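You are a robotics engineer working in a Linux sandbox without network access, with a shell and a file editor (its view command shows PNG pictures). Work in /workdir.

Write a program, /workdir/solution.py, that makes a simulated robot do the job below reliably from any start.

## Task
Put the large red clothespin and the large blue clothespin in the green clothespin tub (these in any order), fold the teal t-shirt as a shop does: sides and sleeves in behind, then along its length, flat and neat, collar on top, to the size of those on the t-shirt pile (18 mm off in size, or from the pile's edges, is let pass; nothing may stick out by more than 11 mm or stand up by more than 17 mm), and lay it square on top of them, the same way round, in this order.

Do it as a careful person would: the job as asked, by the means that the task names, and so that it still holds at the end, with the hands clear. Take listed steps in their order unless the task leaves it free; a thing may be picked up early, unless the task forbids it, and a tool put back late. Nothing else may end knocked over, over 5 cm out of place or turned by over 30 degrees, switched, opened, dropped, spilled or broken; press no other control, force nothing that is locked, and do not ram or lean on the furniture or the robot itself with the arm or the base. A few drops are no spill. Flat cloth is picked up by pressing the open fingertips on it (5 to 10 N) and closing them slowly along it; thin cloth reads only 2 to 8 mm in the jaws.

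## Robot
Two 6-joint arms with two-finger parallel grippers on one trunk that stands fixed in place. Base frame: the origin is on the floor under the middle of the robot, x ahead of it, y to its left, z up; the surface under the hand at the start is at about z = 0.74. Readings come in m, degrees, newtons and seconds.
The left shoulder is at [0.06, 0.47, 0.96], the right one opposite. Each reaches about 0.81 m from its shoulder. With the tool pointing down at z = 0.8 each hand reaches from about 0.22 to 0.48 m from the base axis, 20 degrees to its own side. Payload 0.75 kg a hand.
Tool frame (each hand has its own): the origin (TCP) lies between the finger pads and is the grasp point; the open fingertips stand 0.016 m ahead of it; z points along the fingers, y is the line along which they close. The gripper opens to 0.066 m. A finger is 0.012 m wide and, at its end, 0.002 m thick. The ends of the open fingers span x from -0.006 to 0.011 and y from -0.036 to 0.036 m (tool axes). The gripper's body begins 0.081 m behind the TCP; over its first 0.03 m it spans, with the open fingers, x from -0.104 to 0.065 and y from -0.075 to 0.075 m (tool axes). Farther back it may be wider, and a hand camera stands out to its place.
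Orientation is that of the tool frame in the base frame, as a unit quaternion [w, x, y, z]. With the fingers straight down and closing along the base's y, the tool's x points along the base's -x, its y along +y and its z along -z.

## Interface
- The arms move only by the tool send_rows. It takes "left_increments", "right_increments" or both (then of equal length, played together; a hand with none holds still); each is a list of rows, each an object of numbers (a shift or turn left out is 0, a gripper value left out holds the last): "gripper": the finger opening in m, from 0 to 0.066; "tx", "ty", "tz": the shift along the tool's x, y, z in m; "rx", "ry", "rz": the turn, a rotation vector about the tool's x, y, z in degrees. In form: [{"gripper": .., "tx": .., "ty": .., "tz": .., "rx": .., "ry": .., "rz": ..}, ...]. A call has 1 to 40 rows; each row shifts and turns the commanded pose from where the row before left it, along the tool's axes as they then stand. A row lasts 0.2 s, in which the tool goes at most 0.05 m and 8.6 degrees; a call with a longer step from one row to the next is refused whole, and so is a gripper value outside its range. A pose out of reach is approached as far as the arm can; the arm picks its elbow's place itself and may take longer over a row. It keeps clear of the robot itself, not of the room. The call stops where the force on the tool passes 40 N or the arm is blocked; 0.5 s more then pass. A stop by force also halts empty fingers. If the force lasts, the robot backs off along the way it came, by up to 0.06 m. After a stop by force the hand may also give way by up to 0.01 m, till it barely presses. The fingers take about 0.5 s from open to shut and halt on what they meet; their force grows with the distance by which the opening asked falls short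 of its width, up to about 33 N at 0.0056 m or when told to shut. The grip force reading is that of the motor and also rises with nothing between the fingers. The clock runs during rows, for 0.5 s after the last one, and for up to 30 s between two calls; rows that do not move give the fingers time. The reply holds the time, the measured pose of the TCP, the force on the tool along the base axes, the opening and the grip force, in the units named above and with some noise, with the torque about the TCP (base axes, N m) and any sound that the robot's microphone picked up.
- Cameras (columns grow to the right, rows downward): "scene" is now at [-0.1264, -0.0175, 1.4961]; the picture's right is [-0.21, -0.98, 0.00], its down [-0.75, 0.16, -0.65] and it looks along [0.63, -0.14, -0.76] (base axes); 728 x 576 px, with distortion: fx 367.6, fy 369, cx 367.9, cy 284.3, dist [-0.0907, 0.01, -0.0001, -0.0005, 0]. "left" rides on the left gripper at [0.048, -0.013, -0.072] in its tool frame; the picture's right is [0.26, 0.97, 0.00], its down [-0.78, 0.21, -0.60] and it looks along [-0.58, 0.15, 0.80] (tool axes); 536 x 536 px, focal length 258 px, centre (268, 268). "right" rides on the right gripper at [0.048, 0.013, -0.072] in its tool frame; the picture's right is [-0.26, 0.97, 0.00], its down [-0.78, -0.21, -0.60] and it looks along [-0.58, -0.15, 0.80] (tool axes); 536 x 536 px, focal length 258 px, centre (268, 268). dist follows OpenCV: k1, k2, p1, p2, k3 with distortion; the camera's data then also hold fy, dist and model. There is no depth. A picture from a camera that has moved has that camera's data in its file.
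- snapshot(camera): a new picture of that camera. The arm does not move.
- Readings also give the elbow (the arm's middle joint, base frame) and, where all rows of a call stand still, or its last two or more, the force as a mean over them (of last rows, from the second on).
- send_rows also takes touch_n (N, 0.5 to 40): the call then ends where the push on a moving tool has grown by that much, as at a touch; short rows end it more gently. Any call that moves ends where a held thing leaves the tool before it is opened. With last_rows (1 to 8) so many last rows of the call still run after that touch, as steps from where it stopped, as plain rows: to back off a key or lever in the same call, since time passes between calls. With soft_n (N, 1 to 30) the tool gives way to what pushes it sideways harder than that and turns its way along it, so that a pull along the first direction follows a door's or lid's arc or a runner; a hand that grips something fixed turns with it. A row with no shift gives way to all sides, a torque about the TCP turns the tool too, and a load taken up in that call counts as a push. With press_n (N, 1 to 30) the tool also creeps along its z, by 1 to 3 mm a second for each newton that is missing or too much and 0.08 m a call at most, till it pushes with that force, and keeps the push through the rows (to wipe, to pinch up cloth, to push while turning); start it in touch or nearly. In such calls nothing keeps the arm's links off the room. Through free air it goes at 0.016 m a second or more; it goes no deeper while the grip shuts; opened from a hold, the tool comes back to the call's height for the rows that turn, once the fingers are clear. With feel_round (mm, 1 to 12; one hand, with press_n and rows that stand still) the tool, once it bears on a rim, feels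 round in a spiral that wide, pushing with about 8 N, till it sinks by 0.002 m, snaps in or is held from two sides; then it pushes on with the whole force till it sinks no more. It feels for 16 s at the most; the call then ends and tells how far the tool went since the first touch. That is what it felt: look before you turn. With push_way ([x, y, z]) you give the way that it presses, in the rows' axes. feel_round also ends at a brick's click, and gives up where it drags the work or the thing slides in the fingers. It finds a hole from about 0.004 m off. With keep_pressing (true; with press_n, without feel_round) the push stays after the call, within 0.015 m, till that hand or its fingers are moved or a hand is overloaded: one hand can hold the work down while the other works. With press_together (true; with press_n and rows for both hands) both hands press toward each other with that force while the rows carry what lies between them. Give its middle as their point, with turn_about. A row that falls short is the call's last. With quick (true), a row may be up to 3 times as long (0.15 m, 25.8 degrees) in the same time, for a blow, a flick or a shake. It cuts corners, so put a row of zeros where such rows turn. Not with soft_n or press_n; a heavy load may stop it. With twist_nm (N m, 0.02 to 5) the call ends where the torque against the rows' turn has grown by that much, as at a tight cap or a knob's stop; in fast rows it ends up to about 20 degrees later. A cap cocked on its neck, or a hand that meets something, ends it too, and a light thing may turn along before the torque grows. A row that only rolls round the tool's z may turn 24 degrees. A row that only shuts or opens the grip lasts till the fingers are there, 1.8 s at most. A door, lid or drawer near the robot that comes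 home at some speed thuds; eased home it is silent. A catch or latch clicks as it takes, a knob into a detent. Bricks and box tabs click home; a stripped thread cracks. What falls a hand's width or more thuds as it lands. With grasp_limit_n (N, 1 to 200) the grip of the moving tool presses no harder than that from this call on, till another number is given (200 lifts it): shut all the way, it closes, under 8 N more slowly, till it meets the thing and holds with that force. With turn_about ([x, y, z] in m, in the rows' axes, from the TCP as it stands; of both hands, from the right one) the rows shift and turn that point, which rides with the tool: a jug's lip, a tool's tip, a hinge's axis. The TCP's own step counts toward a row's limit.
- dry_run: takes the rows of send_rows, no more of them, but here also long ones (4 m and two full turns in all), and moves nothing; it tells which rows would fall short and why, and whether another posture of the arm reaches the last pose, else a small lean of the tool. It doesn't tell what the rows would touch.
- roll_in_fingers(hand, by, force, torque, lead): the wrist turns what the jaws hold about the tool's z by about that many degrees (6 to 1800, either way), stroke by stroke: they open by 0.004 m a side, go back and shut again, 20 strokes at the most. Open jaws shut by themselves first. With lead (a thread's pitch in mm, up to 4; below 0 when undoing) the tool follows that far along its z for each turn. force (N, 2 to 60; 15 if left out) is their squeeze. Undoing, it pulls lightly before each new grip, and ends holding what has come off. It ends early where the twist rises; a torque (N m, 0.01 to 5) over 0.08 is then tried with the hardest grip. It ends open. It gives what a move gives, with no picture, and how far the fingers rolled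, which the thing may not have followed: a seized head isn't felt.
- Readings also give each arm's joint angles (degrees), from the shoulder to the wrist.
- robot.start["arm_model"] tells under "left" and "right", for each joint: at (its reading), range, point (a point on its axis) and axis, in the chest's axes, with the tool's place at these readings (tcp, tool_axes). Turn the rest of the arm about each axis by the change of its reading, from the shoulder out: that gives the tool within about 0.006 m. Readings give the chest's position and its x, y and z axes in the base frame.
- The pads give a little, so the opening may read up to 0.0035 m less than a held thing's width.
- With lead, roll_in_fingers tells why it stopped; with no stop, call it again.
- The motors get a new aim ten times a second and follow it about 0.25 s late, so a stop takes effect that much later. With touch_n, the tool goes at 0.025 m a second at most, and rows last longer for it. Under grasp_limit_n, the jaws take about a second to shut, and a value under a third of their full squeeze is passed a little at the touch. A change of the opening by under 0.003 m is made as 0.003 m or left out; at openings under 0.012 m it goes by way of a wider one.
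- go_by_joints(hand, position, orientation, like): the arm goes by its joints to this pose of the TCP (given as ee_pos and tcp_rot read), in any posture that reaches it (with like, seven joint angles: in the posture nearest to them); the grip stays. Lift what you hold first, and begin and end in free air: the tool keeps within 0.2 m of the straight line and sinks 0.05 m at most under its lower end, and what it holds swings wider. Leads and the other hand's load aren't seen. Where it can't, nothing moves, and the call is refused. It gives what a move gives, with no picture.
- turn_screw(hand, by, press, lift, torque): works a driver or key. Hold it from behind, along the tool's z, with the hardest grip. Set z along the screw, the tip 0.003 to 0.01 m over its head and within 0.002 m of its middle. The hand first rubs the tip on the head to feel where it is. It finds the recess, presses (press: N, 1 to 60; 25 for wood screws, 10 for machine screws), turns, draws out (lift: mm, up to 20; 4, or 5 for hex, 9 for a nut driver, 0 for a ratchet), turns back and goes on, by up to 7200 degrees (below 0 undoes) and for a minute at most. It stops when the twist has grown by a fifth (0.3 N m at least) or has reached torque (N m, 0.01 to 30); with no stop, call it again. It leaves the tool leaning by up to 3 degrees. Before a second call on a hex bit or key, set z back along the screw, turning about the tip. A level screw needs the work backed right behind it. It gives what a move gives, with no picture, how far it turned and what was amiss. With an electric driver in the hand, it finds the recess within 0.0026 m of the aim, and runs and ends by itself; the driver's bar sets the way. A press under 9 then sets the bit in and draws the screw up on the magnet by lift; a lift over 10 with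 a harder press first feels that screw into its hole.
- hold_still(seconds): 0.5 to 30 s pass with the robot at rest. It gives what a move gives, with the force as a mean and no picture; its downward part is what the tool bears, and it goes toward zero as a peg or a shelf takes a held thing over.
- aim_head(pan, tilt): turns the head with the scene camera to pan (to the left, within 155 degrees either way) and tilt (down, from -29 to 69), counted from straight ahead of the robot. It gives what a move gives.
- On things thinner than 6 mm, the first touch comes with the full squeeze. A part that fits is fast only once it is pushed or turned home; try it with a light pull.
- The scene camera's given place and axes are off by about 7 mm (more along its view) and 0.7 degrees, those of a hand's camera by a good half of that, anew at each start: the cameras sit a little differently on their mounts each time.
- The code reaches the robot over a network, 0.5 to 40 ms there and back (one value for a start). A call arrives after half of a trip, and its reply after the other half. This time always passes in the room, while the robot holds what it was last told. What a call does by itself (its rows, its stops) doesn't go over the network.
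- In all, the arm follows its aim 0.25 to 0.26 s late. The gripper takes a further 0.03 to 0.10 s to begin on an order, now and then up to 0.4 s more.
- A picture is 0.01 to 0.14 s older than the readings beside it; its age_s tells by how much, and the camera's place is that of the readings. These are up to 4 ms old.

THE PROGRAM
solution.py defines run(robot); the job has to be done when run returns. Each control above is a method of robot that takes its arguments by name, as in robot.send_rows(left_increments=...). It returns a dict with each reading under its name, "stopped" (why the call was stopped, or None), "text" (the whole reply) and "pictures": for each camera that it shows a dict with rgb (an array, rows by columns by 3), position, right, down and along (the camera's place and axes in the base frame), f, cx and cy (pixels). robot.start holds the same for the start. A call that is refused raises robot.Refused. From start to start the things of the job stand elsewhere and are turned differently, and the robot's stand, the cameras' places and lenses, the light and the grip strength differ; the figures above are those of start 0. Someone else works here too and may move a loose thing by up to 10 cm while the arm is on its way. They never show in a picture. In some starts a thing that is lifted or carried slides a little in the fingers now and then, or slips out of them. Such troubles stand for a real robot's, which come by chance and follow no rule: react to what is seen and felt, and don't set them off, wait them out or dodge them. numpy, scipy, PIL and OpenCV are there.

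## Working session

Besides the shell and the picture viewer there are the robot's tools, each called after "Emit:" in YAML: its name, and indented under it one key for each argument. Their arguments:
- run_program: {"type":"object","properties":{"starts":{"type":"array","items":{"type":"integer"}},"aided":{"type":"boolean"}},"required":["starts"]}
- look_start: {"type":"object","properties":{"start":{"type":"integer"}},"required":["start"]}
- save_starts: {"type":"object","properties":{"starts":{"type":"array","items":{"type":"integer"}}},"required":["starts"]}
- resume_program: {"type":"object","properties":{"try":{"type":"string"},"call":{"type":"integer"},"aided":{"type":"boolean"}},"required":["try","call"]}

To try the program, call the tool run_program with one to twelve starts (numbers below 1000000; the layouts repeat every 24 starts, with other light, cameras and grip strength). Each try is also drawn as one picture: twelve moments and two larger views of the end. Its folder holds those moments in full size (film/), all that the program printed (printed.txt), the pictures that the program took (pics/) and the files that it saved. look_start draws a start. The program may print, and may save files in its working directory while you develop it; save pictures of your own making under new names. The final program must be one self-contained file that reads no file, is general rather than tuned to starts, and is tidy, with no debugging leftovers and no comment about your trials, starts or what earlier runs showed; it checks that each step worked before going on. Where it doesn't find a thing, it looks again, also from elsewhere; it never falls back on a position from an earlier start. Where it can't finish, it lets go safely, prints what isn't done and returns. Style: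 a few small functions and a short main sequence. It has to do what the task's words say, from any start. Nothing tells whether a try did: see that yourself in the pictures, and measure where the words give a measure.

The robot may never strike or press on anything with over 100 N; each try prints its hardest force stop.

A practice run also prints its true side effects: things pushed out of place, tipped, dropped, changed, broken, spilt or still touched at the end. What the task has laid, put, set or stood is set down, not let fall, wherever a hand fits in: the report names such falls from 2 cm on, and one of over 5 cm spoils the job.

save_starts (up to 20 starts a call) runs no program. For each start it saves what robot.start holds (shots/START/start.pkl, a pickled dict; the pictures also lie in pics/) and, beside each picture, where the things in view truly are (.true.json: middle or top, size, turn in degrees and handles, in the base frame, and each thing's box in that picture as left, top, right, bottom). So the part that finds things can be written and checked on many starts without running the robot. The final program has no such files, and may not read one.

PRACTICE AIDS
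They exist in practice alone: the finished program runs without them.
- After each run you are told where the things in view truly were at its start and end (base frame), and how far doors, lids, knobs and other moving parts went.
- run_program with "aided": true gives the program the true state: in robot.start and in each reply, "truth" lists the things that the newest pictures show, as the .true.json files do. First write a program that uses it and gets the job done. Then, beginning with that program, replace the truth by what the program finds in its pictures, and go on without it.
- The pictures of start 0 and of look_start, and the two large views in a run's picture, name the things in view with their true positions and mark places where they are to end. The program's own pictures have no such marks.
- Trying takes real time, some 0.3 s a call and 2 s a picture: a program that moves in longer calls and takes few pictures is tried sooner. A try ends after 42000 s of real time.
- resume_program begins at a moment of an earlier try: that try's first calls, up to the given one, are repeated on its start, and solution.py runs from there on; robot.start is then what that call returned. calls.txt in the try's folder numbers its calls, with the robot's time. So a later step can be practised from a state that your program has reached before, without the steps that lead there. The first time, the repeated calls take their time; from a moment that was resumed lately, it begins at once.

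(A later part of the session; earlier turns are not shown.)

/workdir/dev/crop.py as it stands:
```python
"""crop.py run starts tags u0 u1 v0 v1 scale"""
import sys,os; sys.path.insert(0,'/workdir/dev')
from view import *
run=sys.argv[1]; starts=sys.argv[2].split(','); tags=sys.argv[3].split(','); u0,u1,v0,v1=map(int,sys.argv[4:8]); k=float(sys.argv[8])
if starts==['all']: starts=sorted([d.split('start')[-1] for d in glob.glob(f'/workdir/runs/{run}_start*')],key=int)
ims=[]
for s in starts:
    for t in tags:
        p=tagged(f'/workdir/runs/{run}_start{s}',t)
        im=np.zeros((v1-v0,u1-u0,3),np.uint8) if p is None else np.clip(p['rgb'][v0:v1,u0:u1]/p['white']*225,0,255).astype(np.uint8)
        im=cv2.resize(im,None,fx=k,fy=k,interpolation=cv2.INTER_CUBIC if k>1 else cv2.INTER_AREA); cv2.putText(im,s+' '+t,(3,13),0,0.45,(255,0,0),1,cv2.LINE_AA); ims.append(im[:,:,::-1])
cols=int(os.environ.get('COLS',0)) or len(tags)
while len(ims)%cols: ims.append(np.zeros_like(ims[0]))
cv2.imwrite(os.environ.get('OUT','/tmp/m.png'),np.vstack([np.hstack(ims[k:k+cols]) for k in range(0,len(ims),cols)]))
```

Emit:
run_program:
  aided: true
  starts: [0,1,3,4,5,6,7,10,15,16,17,23]

```text
start 0: the program ran to its end; ended at 195 s after 89 calls; force stops 0; side effects: tee pile was pushed out of place; picture: runs/020_start0/film.png
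truly, at the start (base frame, m): large red clothespin middle [0.292, 0.067, 0.748], turned 167.0 degrees; peg tub top [0.553, 0.215, 0.744], turned -64.0 degrees; large blue clothespin middle [0.448, 0.064, 0.748], turned -96.0 degrees; teal t-shirt middle [0.483, -0.173, 0.768], its own corners (two of the hem, then the upper outer ends) [[0.485, -0.216, 0.743], [0.425, -0.2, 0.741], [0.506, -0.033, 0.741], [0.524, -0.251, 0.745]], the middle of its top edge [0.539, -0.223, 0.742], 22% lying open
truly, at the end (base frame, m): large red clothespin middle [0.646, 0.414, 0.752], turned 113.0 degrees; peg tub top [0.659, 0.419, 0.744], turned -67.0 degrees; large blue clothespin middle [0.674, 0.424, 0.752], turned -69.0 degrees; teal t-shirt middle [0.418, -0.275, 0.791], its own corners (two of the hem, then the upper outer ends) [[0.485, -0.122, 0.788], [0.528, -0.364, 0.752], [0.535, -0.304, 0.782], [0.463, -0.249, 0.794]], the middle of its top edge [0.528, -0.23, 0.783], 33% lying open; red shop towel middle [0.623, 0.676, 0.758], its own corners [[0.579, 0.685, 0.741], [0.543, 0.618, 0.755], [0.661, 0.527, 0.742], [0.641, 0.803, 0.741]], 33% lying open; green clothespin tub middle [0.659, 0.419, 0.76], turned -67.0 degrees

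start 1: the program ran to its end; ended at 196 s after 91 calls; force stops 0; side effects: tee pile was pushed out of place; large blue clothespin was let fall 2 cm into its place; picture: runs/020_start1/film.png
truly, at the start (base frame, m): large red clothespin middle [0.439, 0.055, 0.748], turned -58.0 degrees; peg tub top [0.531, 0.215, 0.744], turned -55.0 degrees; large blue clothespin middle [0.288, 0.086, 0.748], turned -112.0 degrees; teal t-shirt middle [0.479, -0.22, 0.768], its own corners (two of the hem, then the upper outer ends) [[0.495, -0.26, 0.743], [0.433, -0.265, 0.741], [0.455, -0.08, 0.741], [0.543, -0.28, 0.745]], the middle of its top edge [0.549, -0.249, 0.742], 22% lying open; green clothespin tub middle [0.531, 0.215, 0.76], turned -55.0 degrees
truly, at the end (base frame, m): large red clothespin middle [0.649, 0.413, 0.752], turned -56.0 degrees; peg tub top [0.659, 0.42, 0.744], turned -57.0 degrees; large blue clothespin middle [0.673, 0.431, 0.752], turned -60.0 degrees; teal t-shirt middle [0.399, -0.268, 0.793], its own corners (two of the hem, then the upper outer ends) [[0.489, -0.166, 0.795], [0.535, -0.296, 0.792], [0.474, -0.28, 0.787], [0.444, -0.256, 0.796]], the middle of its top edge [0.511, -0.237, 0.787], 30% lying open; folded yellow t-shirt middle [0.422, -0.261, 0.75], turned -75.0 degrees; red shop towel middle [0.623, 0.677, 0.758], its own corners [[0.579, 0.685, 0.741], [0.543, 0.618, 0.755], [0.661, 0.528, 0.742], [0.64, 0.804, 0.741]], 33% lying open; green clothespin tub middle [0.659, 0.42, 0.76], turned -57.0 degrees

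start 3: the program ran to its end; ended at 188 s after 94 calls; force stops 0; side effects: tee pile was pushed out of place; picture: runs/020_start3/film.png
truly, at the start (base frame, m): large red clothespin middle [0.242, 0.277, 0.748], turned 79.0 degrees; peg tub top [0.46, 0.087, 0.744], turned -106.0 degrees; large blue clothespin middle [0.314, 0.074, 0.748], turned -57.0 degrees; teal t-shirt middle [0.303, -0.173, 0.768], its own corners (two of the hem, then the upper outer ends) [[0.307, -0.215, 0.743], [0.246, -0.203, 0.741], [0.317, -0.031, 0.741], [0.348, -0.248, 0.745]], the middle of its top edge [0.362, -0.219, 0.742], 22% lying open; green clothespin tub middle [0.46, 0.087, 0.76], turned -106.0 degrees
truly, at the end (base frame, m): large red clothespin middle [0.632, 0.429, 0.752], turned 72.0 degrees; peg tub top [0.642, 0.427, 0.744], turned -104.0 degrees; large blue clothespin middle [0.65, 0.419, 0.752], turned -101.0 degrees; teal t-shirt middle [0.357, -0.228, 0.795], its own corners (two of the hem, then the upper outer ends) [[0.426, -0.135, 0.789], [0.453, -0.224, 0.801], [0.425, -0.215, 0.802], [0.413, -0.23, 0.803]], the middle of its top edge [0.457, -0.19, 0.783], 28% lying open; folded orange t-shirt middle [0.368, -0.239, 0.771], turned -69.0 degrees; folded yellow t-shirt middle [0.377, -0.237, 0.75], turned -72.0 degrees; red shop towel middle [0.523, 0.676, 0.758], its own corners [[0.479, 0.685, 0.741], [0.443, 0.618, 0.755], [0.561, 0.527, 0.742], [0.541, 0.803, 0.741]], 33% lying open; green clothespin tub middle [0.642, 0.427, 0.76], turned -104.0 degrees

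start 4: the program ran to its end; ended at 182 s after 88 calls; force stops 0; side effects: tee pile was pushed out of place; picture: runs/020_start4/film.png
truly, at the start (base frame, m): large red clothespin middle [0.302, 0.197, 0.748], turned -70.0 degrees; peg tub top [0.554, 0.218, 0.744], turned -124.0 degrees; large blue clothespin middle [0.381, 0.116, 0.748], turned -107.0 degrees; teal t-shirt middle [0.47, -0.106, 0.768], its own corners (two of the hem, then the upper outer ends) [[0.484, -0.146, 0.743], [0.422, -0.149, 0.741], [0.45, 0.035, 0.741], [0.532, -0.168, 0.745]], the middle of its top edge [0.538, -0.137, 0.742], 22% lying open; green clothespin tub middle [0.554, 0.218, 0.76], turned -124.0 degrees
truly, at the end (base frame, m): large red clothespin middle [0.663, 0.41, 0.752], turned 54.0 degrees; peg tub top [0.66, 0.429, 0.744], turned -125.0 degrees; large blue clothespin middle [0.641, 0.43, 0.752], turned 54.0 degrees; teal t-shirt middle [0.371, -0.269, 0.786], its own corners (two of the hem, then the upper outer ends) [[0.423, -0.135, 0.76], [0.518, -0.367, 0.78], [0.45, -0.256, 0.789], [0.418, -0.203, 0.789]], the middle of its top edge [0.478, -0.235, 0.788], 31% lying open; folded orange t-shirt middle [0.409, -0.275, 0.771], turned -70.0 degrees; green clothespin tub middle [0.66, 0.429, 0.76], turned -125.0 degrees; red shop towel middle [0.623, 0.726, 0.758], its own corners [[0.579, 0.735, 0.741], [0.543, 0.668, 0.755], [0.661, 0.577, 0.742], [0.641, 0.853, 0.741]], 33% lying open

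start 5: the program ran to its end; ended at 193 s after 90 calls; force stops 0; side effects: tee pile was pushed out of place; picture: runs/020_start5/film.png
truly, at the start (base frame, m): large red clothespin middle [0.282, 0.29, 0.748], turned 41.0 degrees; peg tub top [0.544, 0.256, 0.744], turned -117.0 degrees; large blue clothespin middle [0.383, 0.234, 0.748], turned 91.0 degrees; teal t-shirt middle [0.474, -0.177, 0.768], its own corners (two of the hem, then the upper outer ends) [[0.494, -0.216, 0.743], [0.433, -0.227, 0.741], [0.435, -0.04, 0.741], [0.544, -0.231, 0.745]], the middle of its top edge [0.546, -0.199, 0.742], 22% lying open; green clothespin tub middle [0.544, 0.256, 0.76], turned -117.0 degrees
truly, at the end (base frame, m): large red clothespin middle [0.671, 0.421, 0.752], turned 73.0 degrees; peg tub top [0.659, 0.433, 0.744], turned -112.0 degrees; large blue clothespin middle [0.646, 0.441, 0.752], turned -106.0 degrees; teal t-shirt middle [0.425, -0.259, 0.791], its own corners (two of the hem, then the upper outer ends) [[0.518, -0.113, 0.787], [0.554, -0.315, 0.793], [0.502, -0.264, 0.796], [0.486, -0.245, 0.794]], the middle of its top edge [0.534, -0.267, 0.794], 31% lying open; folded orange t-shirt middle [0.425, -0.25, 0.771], turned -75.0 degrees; folded yellow t-shirt middle [0.437, -0.246, 0.75], turned -76.0 degrees; green clothespin tub middle [0.659, 0.433, 0.76], turned -112.0 degrees; red shop towel middle [0.623, 0.726, 0.758], its own corners [[0.579, 0.735, 0.741], [0.543, 0.668, 0.755], [0.661, 0.577, 0.742], [0.641, 0.853, 0.741]], 33% lying open

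start 6: the program ran to its end; ended at 185 s after 92 calls; force stops 0; side effects: tee pile was pushed out of place; picture: runs/020_start6/film.png
truly, at the start (base frame, m): large red clothespin middle [0.328, 0.131, 0.748], turned -88.0 degrees; peg tub top [0.586, 0.096, 0.744], turned -123.0 degrees; large blue clothespin middle [0.397, 0.208, 0.748], turned 88.0 degrees; teal t-shirt middle [0.536, -0.2, 0.768], its own corners (two of the hem, then the upper outer ends) [[0.551, -0.24, 0.743], [0.489, -0.244, 0.741], [0.513, -0.059, 0.741], [0.599, -0.261, 0.745]], the middle of its top edge [0.605, -0.229, 0.742], 22% lying open; green clothespin tub middle [0.586, 0.096, 0.76], turned -123.0 degrees
truly, at the end (base frame, m): large red clothespin middle [0.672, 0.409, 0.752], turned -124.0 degrees; peg tub top [0.66, 0.419, 0.744], turned -126.0 degrees; large blue clothespin middle [0.683, 0.396, 0.752], turned 57.0 degrees; teal t-shirt middle [0.396, -0.254, 0.79], its own corners (two of the hem, then the upper outer ends) [[0.453, -0.148, 0.79], [0.494, -0.286, 0.802], [0.463, -0.261, 0.796], [0.471, -0.166, 0.786]], the middle of its top edge [0.524, -0.281, 0.783], 33% lying open; green clothespin tub middle [0.66, 0.419, 0.76], turned -126.0 degrees

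start 7: the program ran to its end; ended at 187 s after 87 calls; force stops 0; side effects: tee pile was pushed out of place; picture: runs/020_start7/film.png
truly, at the start (base frame, m): large red clothespin middle [0.332, 0.145, 0.748], turned -72.0 degrees; peg tub top [0.534, 0.153, 0.744], turned -73.0 degrees; large blue clothespin middle [0.422, 0.123, 0.748], turned -74.0 degrees; teal t-shirt middle [0.521, -0.183, 0.768], its own corners (two of the hem, then the upper outer ends) [[0.517, -0.226, 0.743], [0.46, -0.202, 0.741], [0.564, -0.047, 0.741], [0.551, -0.266, 0.745]], the middle of its top edge [0.57, -0.241, 0.742], 22% lying open; green clothespin tub middle [0.534, 0.153, 0.76], turned -73.0 degrees
truly, at the end (base frame, m): large red clothespin middle [0.646, 0.417, 0.752], turned -72.0 degrees; peg tub top [0.661, 0.419, 0.744], turned -73.0 degrees; large blue clothespin middle [0.671, 0.425, 0.752], turned -74.0 degrees; teal t-shirt middle [0.42, -0.205, 0.795], its own corners (two of the hem, then the upper outer ends) [[0.516, -0.106, 0.801], [0.525, -0.236, 0.792], [0.49, -0.227, 0.79], [0.459, -0.194, 0.807]], the middle of its top edge [0.544, -0.207, 0.783], 29% lying open; green clothespin tub middle [0.661, 0.419, 0.76], turned -73.0 degrees

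start 10: the program ran to its end; ended at 191 s after 100 calls; force stops 0; side effects: tee pile was pushed out of place; picture: runs/020_start10/film.png
truly, at the start (base frame, m): large red clothespin middle [0.302, 0.21, 0.748], turned 15.0 degrees; peg tub top [0.465, 0.265, 0.744], turned -108.0 degrees; large blue clothespin middle [0.263, 0.338, 0.748], turned -114.0 degrees; teal t-shirt middle [0.438, 0.036, 0.768], its own corners (two of the hem, then the upper outer ends) [[0.453, -0.004, 0.743], [0.392, -0.008, 0.741], [0.415, 0.177, 0.741], [0.502, -0.025, 0.745]], the middle of its top edge [0.507, 0.007, 0.742], 22% lying open; green clothespin tub middle [0.465, 0.265, 0.76], turned -108.0 degrees
truly, at the end (base frame, m): large red clothespin middle [0.648, 0.432, 0.752], turned -112.0 degrees; peg tub top [0.661, 0.424, 0.744], turned -110.0 degrees; large blue clothespin middle [0.675, 0.418, 0.752], turned -111.0 degrees; teal t-shirt middle [0.358, -0.289, 0.796], its own corners (two of the hem, then the upper outer ends) [[0.4, -0.171, 0.789], [0.468, -0.302, 0.789], [0.462, -0.286, 0.791], [0.403, -0.264, 0.801]], the middle of its top edge [0.471, -0.248, 0.783], 30% lying open; folded orange t-shirt middle [0.372, -0.282, 0.771], turned -66.0 degrees; folded yellow t-shirt middle [0.38, -0.284, 0.75], turned -68.0 degrees; green clothespin tub middle [0.661, 0.424, 0.76], turned -110.0 degrees

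start 15: the program ran to its end; ended at 197 s after 92 calls; force stops 0; side effects: tee pile was pushed out of place; picture: runs/020_start15/film.png
truly, at the start (base frame, m): large red clothespin middle [0.319, 0.225, 0.748], turned 55.0 degrees; peg tub top [0.564, 0.336, 0.744], turned -108.0 degrees; large blue clothespin middle [0.446, 0.231, 0.748], turned -133.0 degrees; teal t-shirt middle [0.472, 0.031, 0.768], its own corners (two of the hem, then the upper outer ends) [[0.46, -0.011, 0.743], [0.408, 0.024, 0.741], [0.54, 0.156, 0.741], [0.485, -0.057, 0.745]], the middle of its top edge [0.509, -0.035, 0.742], 22% lying open; green clothespin tub middle [0.564, 0.336, 0.76], turned -108.0 degrees
truly, at the end (base frame, m): large red clothespin middle [0.671, 0.416, 0.752], turned -112.0 degrees; peg tub top [0.661, 0.432, 0.744], turned -109.0 degrees; large blue clothespin middle [0.644, 0.435, 0.752], turned -113.0 degrees; teal t-shirt middle [0.363, -0.266, 0.793], its own corners (two of the hem, then the upper outer ends) [[0.424, -0.142, 0.789], [0.504, -0.323, 0.774], [0.451, -0.231, 0.787], [0.408, -0.219, 0.797]], the middle of its top edge [0.46, -0.227, 0.789], 30% lying open; folded orange t-shirt middle [0.367, -0.26, 0.771], turned -70.0 degrees; folded yellow t-shirt middle [0.375, -0.259, 0.75], turned -73.0 degrees; green clothespin tub middle [0.661, 0.432, 0.76], turned -109.0 degrees

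start 16: the program ran to its end; ended at 187 s after 96 calls; force stops 0; side effects: tee pile was pushed out of place; picture: runs/020_start16/film.png
truly, at the start (base frame, m): large red clothespin middle [0.306, 0.103, 0.748], turned -55.0 degrees; peg tub top [0.532, 0.129, 0.744], turned -114.0 degrees; large blue clothespin middle [0.276, 0.222, 0.748], turned -95.0 degrees; teal t-shirt middle [0.512, -0.122, 0.768], its own corners (two of the hem, then the upper outer ends) [[0.531, -0.161, 0.743], [0.47, -0.171, 0.741], [0.474, 0.015, 0.741], [0.582, -0.176, 0.745]], the middle of its top edge [0.584, -0.144, 0.742], 22% lying open; green clothespin tub middle [0.532, 0.129, 0.76], turned -114.0 degrees
truly, at the end (base frame, m): large red clothespin middle [0.643, 0.425, 0.752], turned -109.0 degrees; peg tub top [0.66, 0.419, 0.744], turned -110.0 degrees; large blue clothespin middle [0.672, 0.413, 0.752], turned -114.0 degrees; teal t-shirt middle [0.353, -0.271, 0.793], its own corners (two of the hem, then the upper outer ends) [[0.419, -0.165, 0.783], [0.475, -0.305, 0.785], [0.41, -0.297, 0.791], [0.4, -0.231, 0.795]], the middle of its top edge [0.478, -0.248, 0.808], 32% lying open; green clothespin tub middle [0.66, 0.419, 0.76], turned -110.0 degrees; red shop towel middle [0.623, 0.726, 0.758], its own corners [[0.579, 0.735, 0.741], [0.543, 0.668, 0.755], [0.661, 0.577, 0.742], [0.641, 0.853, 0.741]], 33% lying open

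start 17: the program ran to its end; ended at 182 s after 84 calls; force stops 0; side effects: tee pile was pushed out of place; picture: runs/020_start17/film.png
truly, at the start (base frame, m): large red clothespin middle [0.462, 0.135, 0.748], turned -122.0 degrees; peg tub top [0.576, 0.312, 0.744], turned -96.0 degrees; large blue clothespin middle [0.405, 0.284, 0.748], turned -122.0 degrees; teal t-shirt middle [0.501, -0.026, 0.768], its own corners (two of the hem, then the upper outer ends) [[0.498, -0.07, 0.743], [0.44, -0.048, 0.741], [0.538, 0.111, 0.741], [0.533, -0.109, 0.745]], the middle of its top edge [0.551, -0.082, 0.742], 22% lying open; green clothespin tub middle [0.576, 0.312, 0.76], turned -96.0 degrees
truly, at the end (base frame, m): large red clothespin middle [0.644, 0.419, 0.752], turned -96.0 degrees; peg tub top [0.662, 0.426, 0.744], turned -98.0 degrees; large blue clothespin middle [0.676, 0.427, 0.752], turned 85.0 degrees; teal t-shirt middle [0.399, -0.202, 0.791], its own corners (two of the hem, then the upper outer ends) [[0.467, -0.105, 0.789], [0.507, -0.253, 0.796], [0.461, -0.219, 0.799], [0.468, -0.131, 0.788]], the middle of its top edge [0.534, -0.201, 0.781], 34% lying open; folded orange t-shirt middle [0.408, -0.214, 0.771], turned -77.0 degrees; folded yellow t-shirt middle [0.418, -0.209, 0.75], turned -78.0 degrees; green clothespin tub middle [0.662, 0.426, 0.76], turned -98.0 degrees

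start 23: the program ran to its end; ended at 194 s after 91 calls; force stops 0; side effects: tee pile was pushed out of place; picture: runs/020_start23/film.png
truly, at the start (base frame, m): large red clothespin middle [0.294, 0.342, 0.748], turned 132.0 degrees; peg tub top [0.463, 0.253, 0.744], turned -93.0 degrees; large blue clothespin middle [0.272, 0.241, 0.748], turned -86.0 degrees; teal t-shirt middle [0.488, -0.028, 0.768], its own corners (two of the hem, then the upper outer ends) [[0.483, -0.071, 0.743], [0.426, -0.045, 0.741], [0.535, 0.107, 0.741], [0.515, -0.112, 0.745]], the middle of its top edge [0.535, -0.087, 0.742], 22% lying open; green clothespin tub middle [0.463, 0.253, 0.76], turned -93.0 degrees
truly, at the end (base frame, m): large red clothespin middle [0.647, 0.428, 0.752], turned 86.0 degrees; peg tub top [0.662, 0.425, 0.744], turned -94.0 degrees; large blue clothespin middle [0.677, 0.427, 0.752], turned -87.0 degrees; teal t-shirt middle [0.421, -0.251, 0.795], its own corners (two of the hem, then the upper outer ends) [[0.482, -0.16, 0.793], [0.534, -0.33, 0.786], [0.508, -0.23, 0.797], [0.482, -0.222, 0.794]], the middle of its top edge [0.534, -0.221, 0.783], 30% lying open; folded yellow t-shirt middle [0.442, -0.251, 0.75], turned -72.0 degrees; green clothespin tub middle [0.662, 0.425, 0.76], turned -94.0 degrees
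```

```bash
cd /workdir; for s in 0 1 3 4 5 6 7 10 15 16 17 23; do echo "== $s $(grep -h variant runs/020_start$s/log.txt | cut -c9-) | $(grep -h '^widths' runs/020_start$s/log.txt | cut -c8-52) | $(grep -h '^nip' runs/020_start$s/log.txt | awk '{printf "%s %s %s; ", substr($2,1,1),$3,$4}') $(grep -h 'pinched M' runs/020_start$s/log.txt | cut -c10-) $(grep -h 'snap scene end' runs/020_start$s/log.txt | grep -o 'top=[0-9.]*')"; done; OUT=/tmp/a.png COLS=6 python3 dev/crop.py 020 all strip,Mhang,end 200 560 110 410 0.87
```

```text
== 0 (0.35, 0.02, 0.044, 0, 'L', 1, 0) | [0.205 0.207 0.204 0.201 0.198 0.196 0.195] f | r 0.02 0.002; r 0.026 0.005; r 0.017 0.006; l 0.02 0.007;   [0.007, 0.0046] top=0.813
== 1 (0.35, 0.026, 0.056, 0, 'arc', 2, 0) | [0.214 0.213 0.208 0.204 0.2   0.198 0.197] f | r 0.026 0.006; r 0.032 0.008; l 0.026 0.006;   [0.0065, 0.0072] top=0.818
== 3 (0.385, 0.022, 0.05, 1, 'L', 2, 0) | [0.189 0.19  0.192 0.192 0.19  0.188 0.186] f | r sweep 0.006; l 0.022 0.006; l 0.028 0.007;   [0.0069, 0.0048] top=0.822
== 4 (0.335, 0.02, 0.056, 0, 'arc', 1, 0) | [0.213 0.212 0.21  0.212 0.209 0.207 0.205] f | r 0.02 0.008; l 0.02 0.007;   [0.0074, 0.007] top=0.811
== 5 (0.365, 0.022, 0.05, 0, 'L', 2, 0) | [0.19  0.199 0.197 0.196 0.196 0.192 0.189] f | r 0.022 0.004; r 0.028 0.007; l 0.022 0.006;   [0.0064, 0.0064] top=0.814
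== 6 (0.35, 0.032, 0.056, 0, 'L', 1, 0) | [0.202 0.195 0.206 0.215 0.218 0.216 0.211] f | r 0.032 0.006; r 0.038 0.006; r 0.029 0.006; l 0.032 0.006; l 0.038 0.006; l 0.029 0.006;   [0.0061, 0.0065] top=0.815
== 7 (0.385, 0.022, 0.05, 1, 'arc', 1, 0) | [0.2   0.209 0.205 0.205 0.2   0.197 0.194] f | r sweep 0.005; l 0.022 0.006; l 0.028 0.007;   [0.007, 0.0049] top=0.825
== 10 (0.335, 0.026, 0.044, 0, 'L', 2, 0.01) | [0.204 0.207 0.204 0.202 0.202 0.201 0.2  ] f | r 0.026 0.006; r 0.032 0.003; r 0.023 0.008; l 0.026 0.005; l 0.032 0.005; l 0.023 0.007;   [0.0071, 0.0082] top=0.826
== 15 (0.35, 0.02, 0.056, 0, 'arc', 2, 0.01) | [0.195 0.192 0.189 0.194 0.191 0.186 0.181] f | r 0.02 0.005; r 0.026 0.006; l 0.02 0.012;   [0.0118, 0.0061] top=0.82
== 16 (0.365, 0.026, 0.056, 0, 'arc', 1, 0) | [0.165 0.172 0.193 0.207 0.21  0.21  0.207] f | r 0.026 0.005; r 0.032 0.005; r 0.023 0.005; l 0.026 0.004; l 0.032 0.005; l 0.023 0.005;   [0.0049, 0.0049] top=0.827
== 17 (0.385, 0.028, 0.05, 1, 'L', 1, 0) | [0.218 0.219 0.22  0.214 0.209 0.204 0.193] f | r sweep 0.004; l 0.028 0.006; l 0.034 0.006;   [0.0065, 0.004] top=0.822
== 23 (0.35, 0.024, 0.05, 0, 'L', 2, 0) | [0.197 0.195 0.194 0.197 0.196 0.196 0.195] f | r 0.024 0.007; l 0.024 0.006; l 0.03 0.007;   [0.0067, 0.0064] top=0.828
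```

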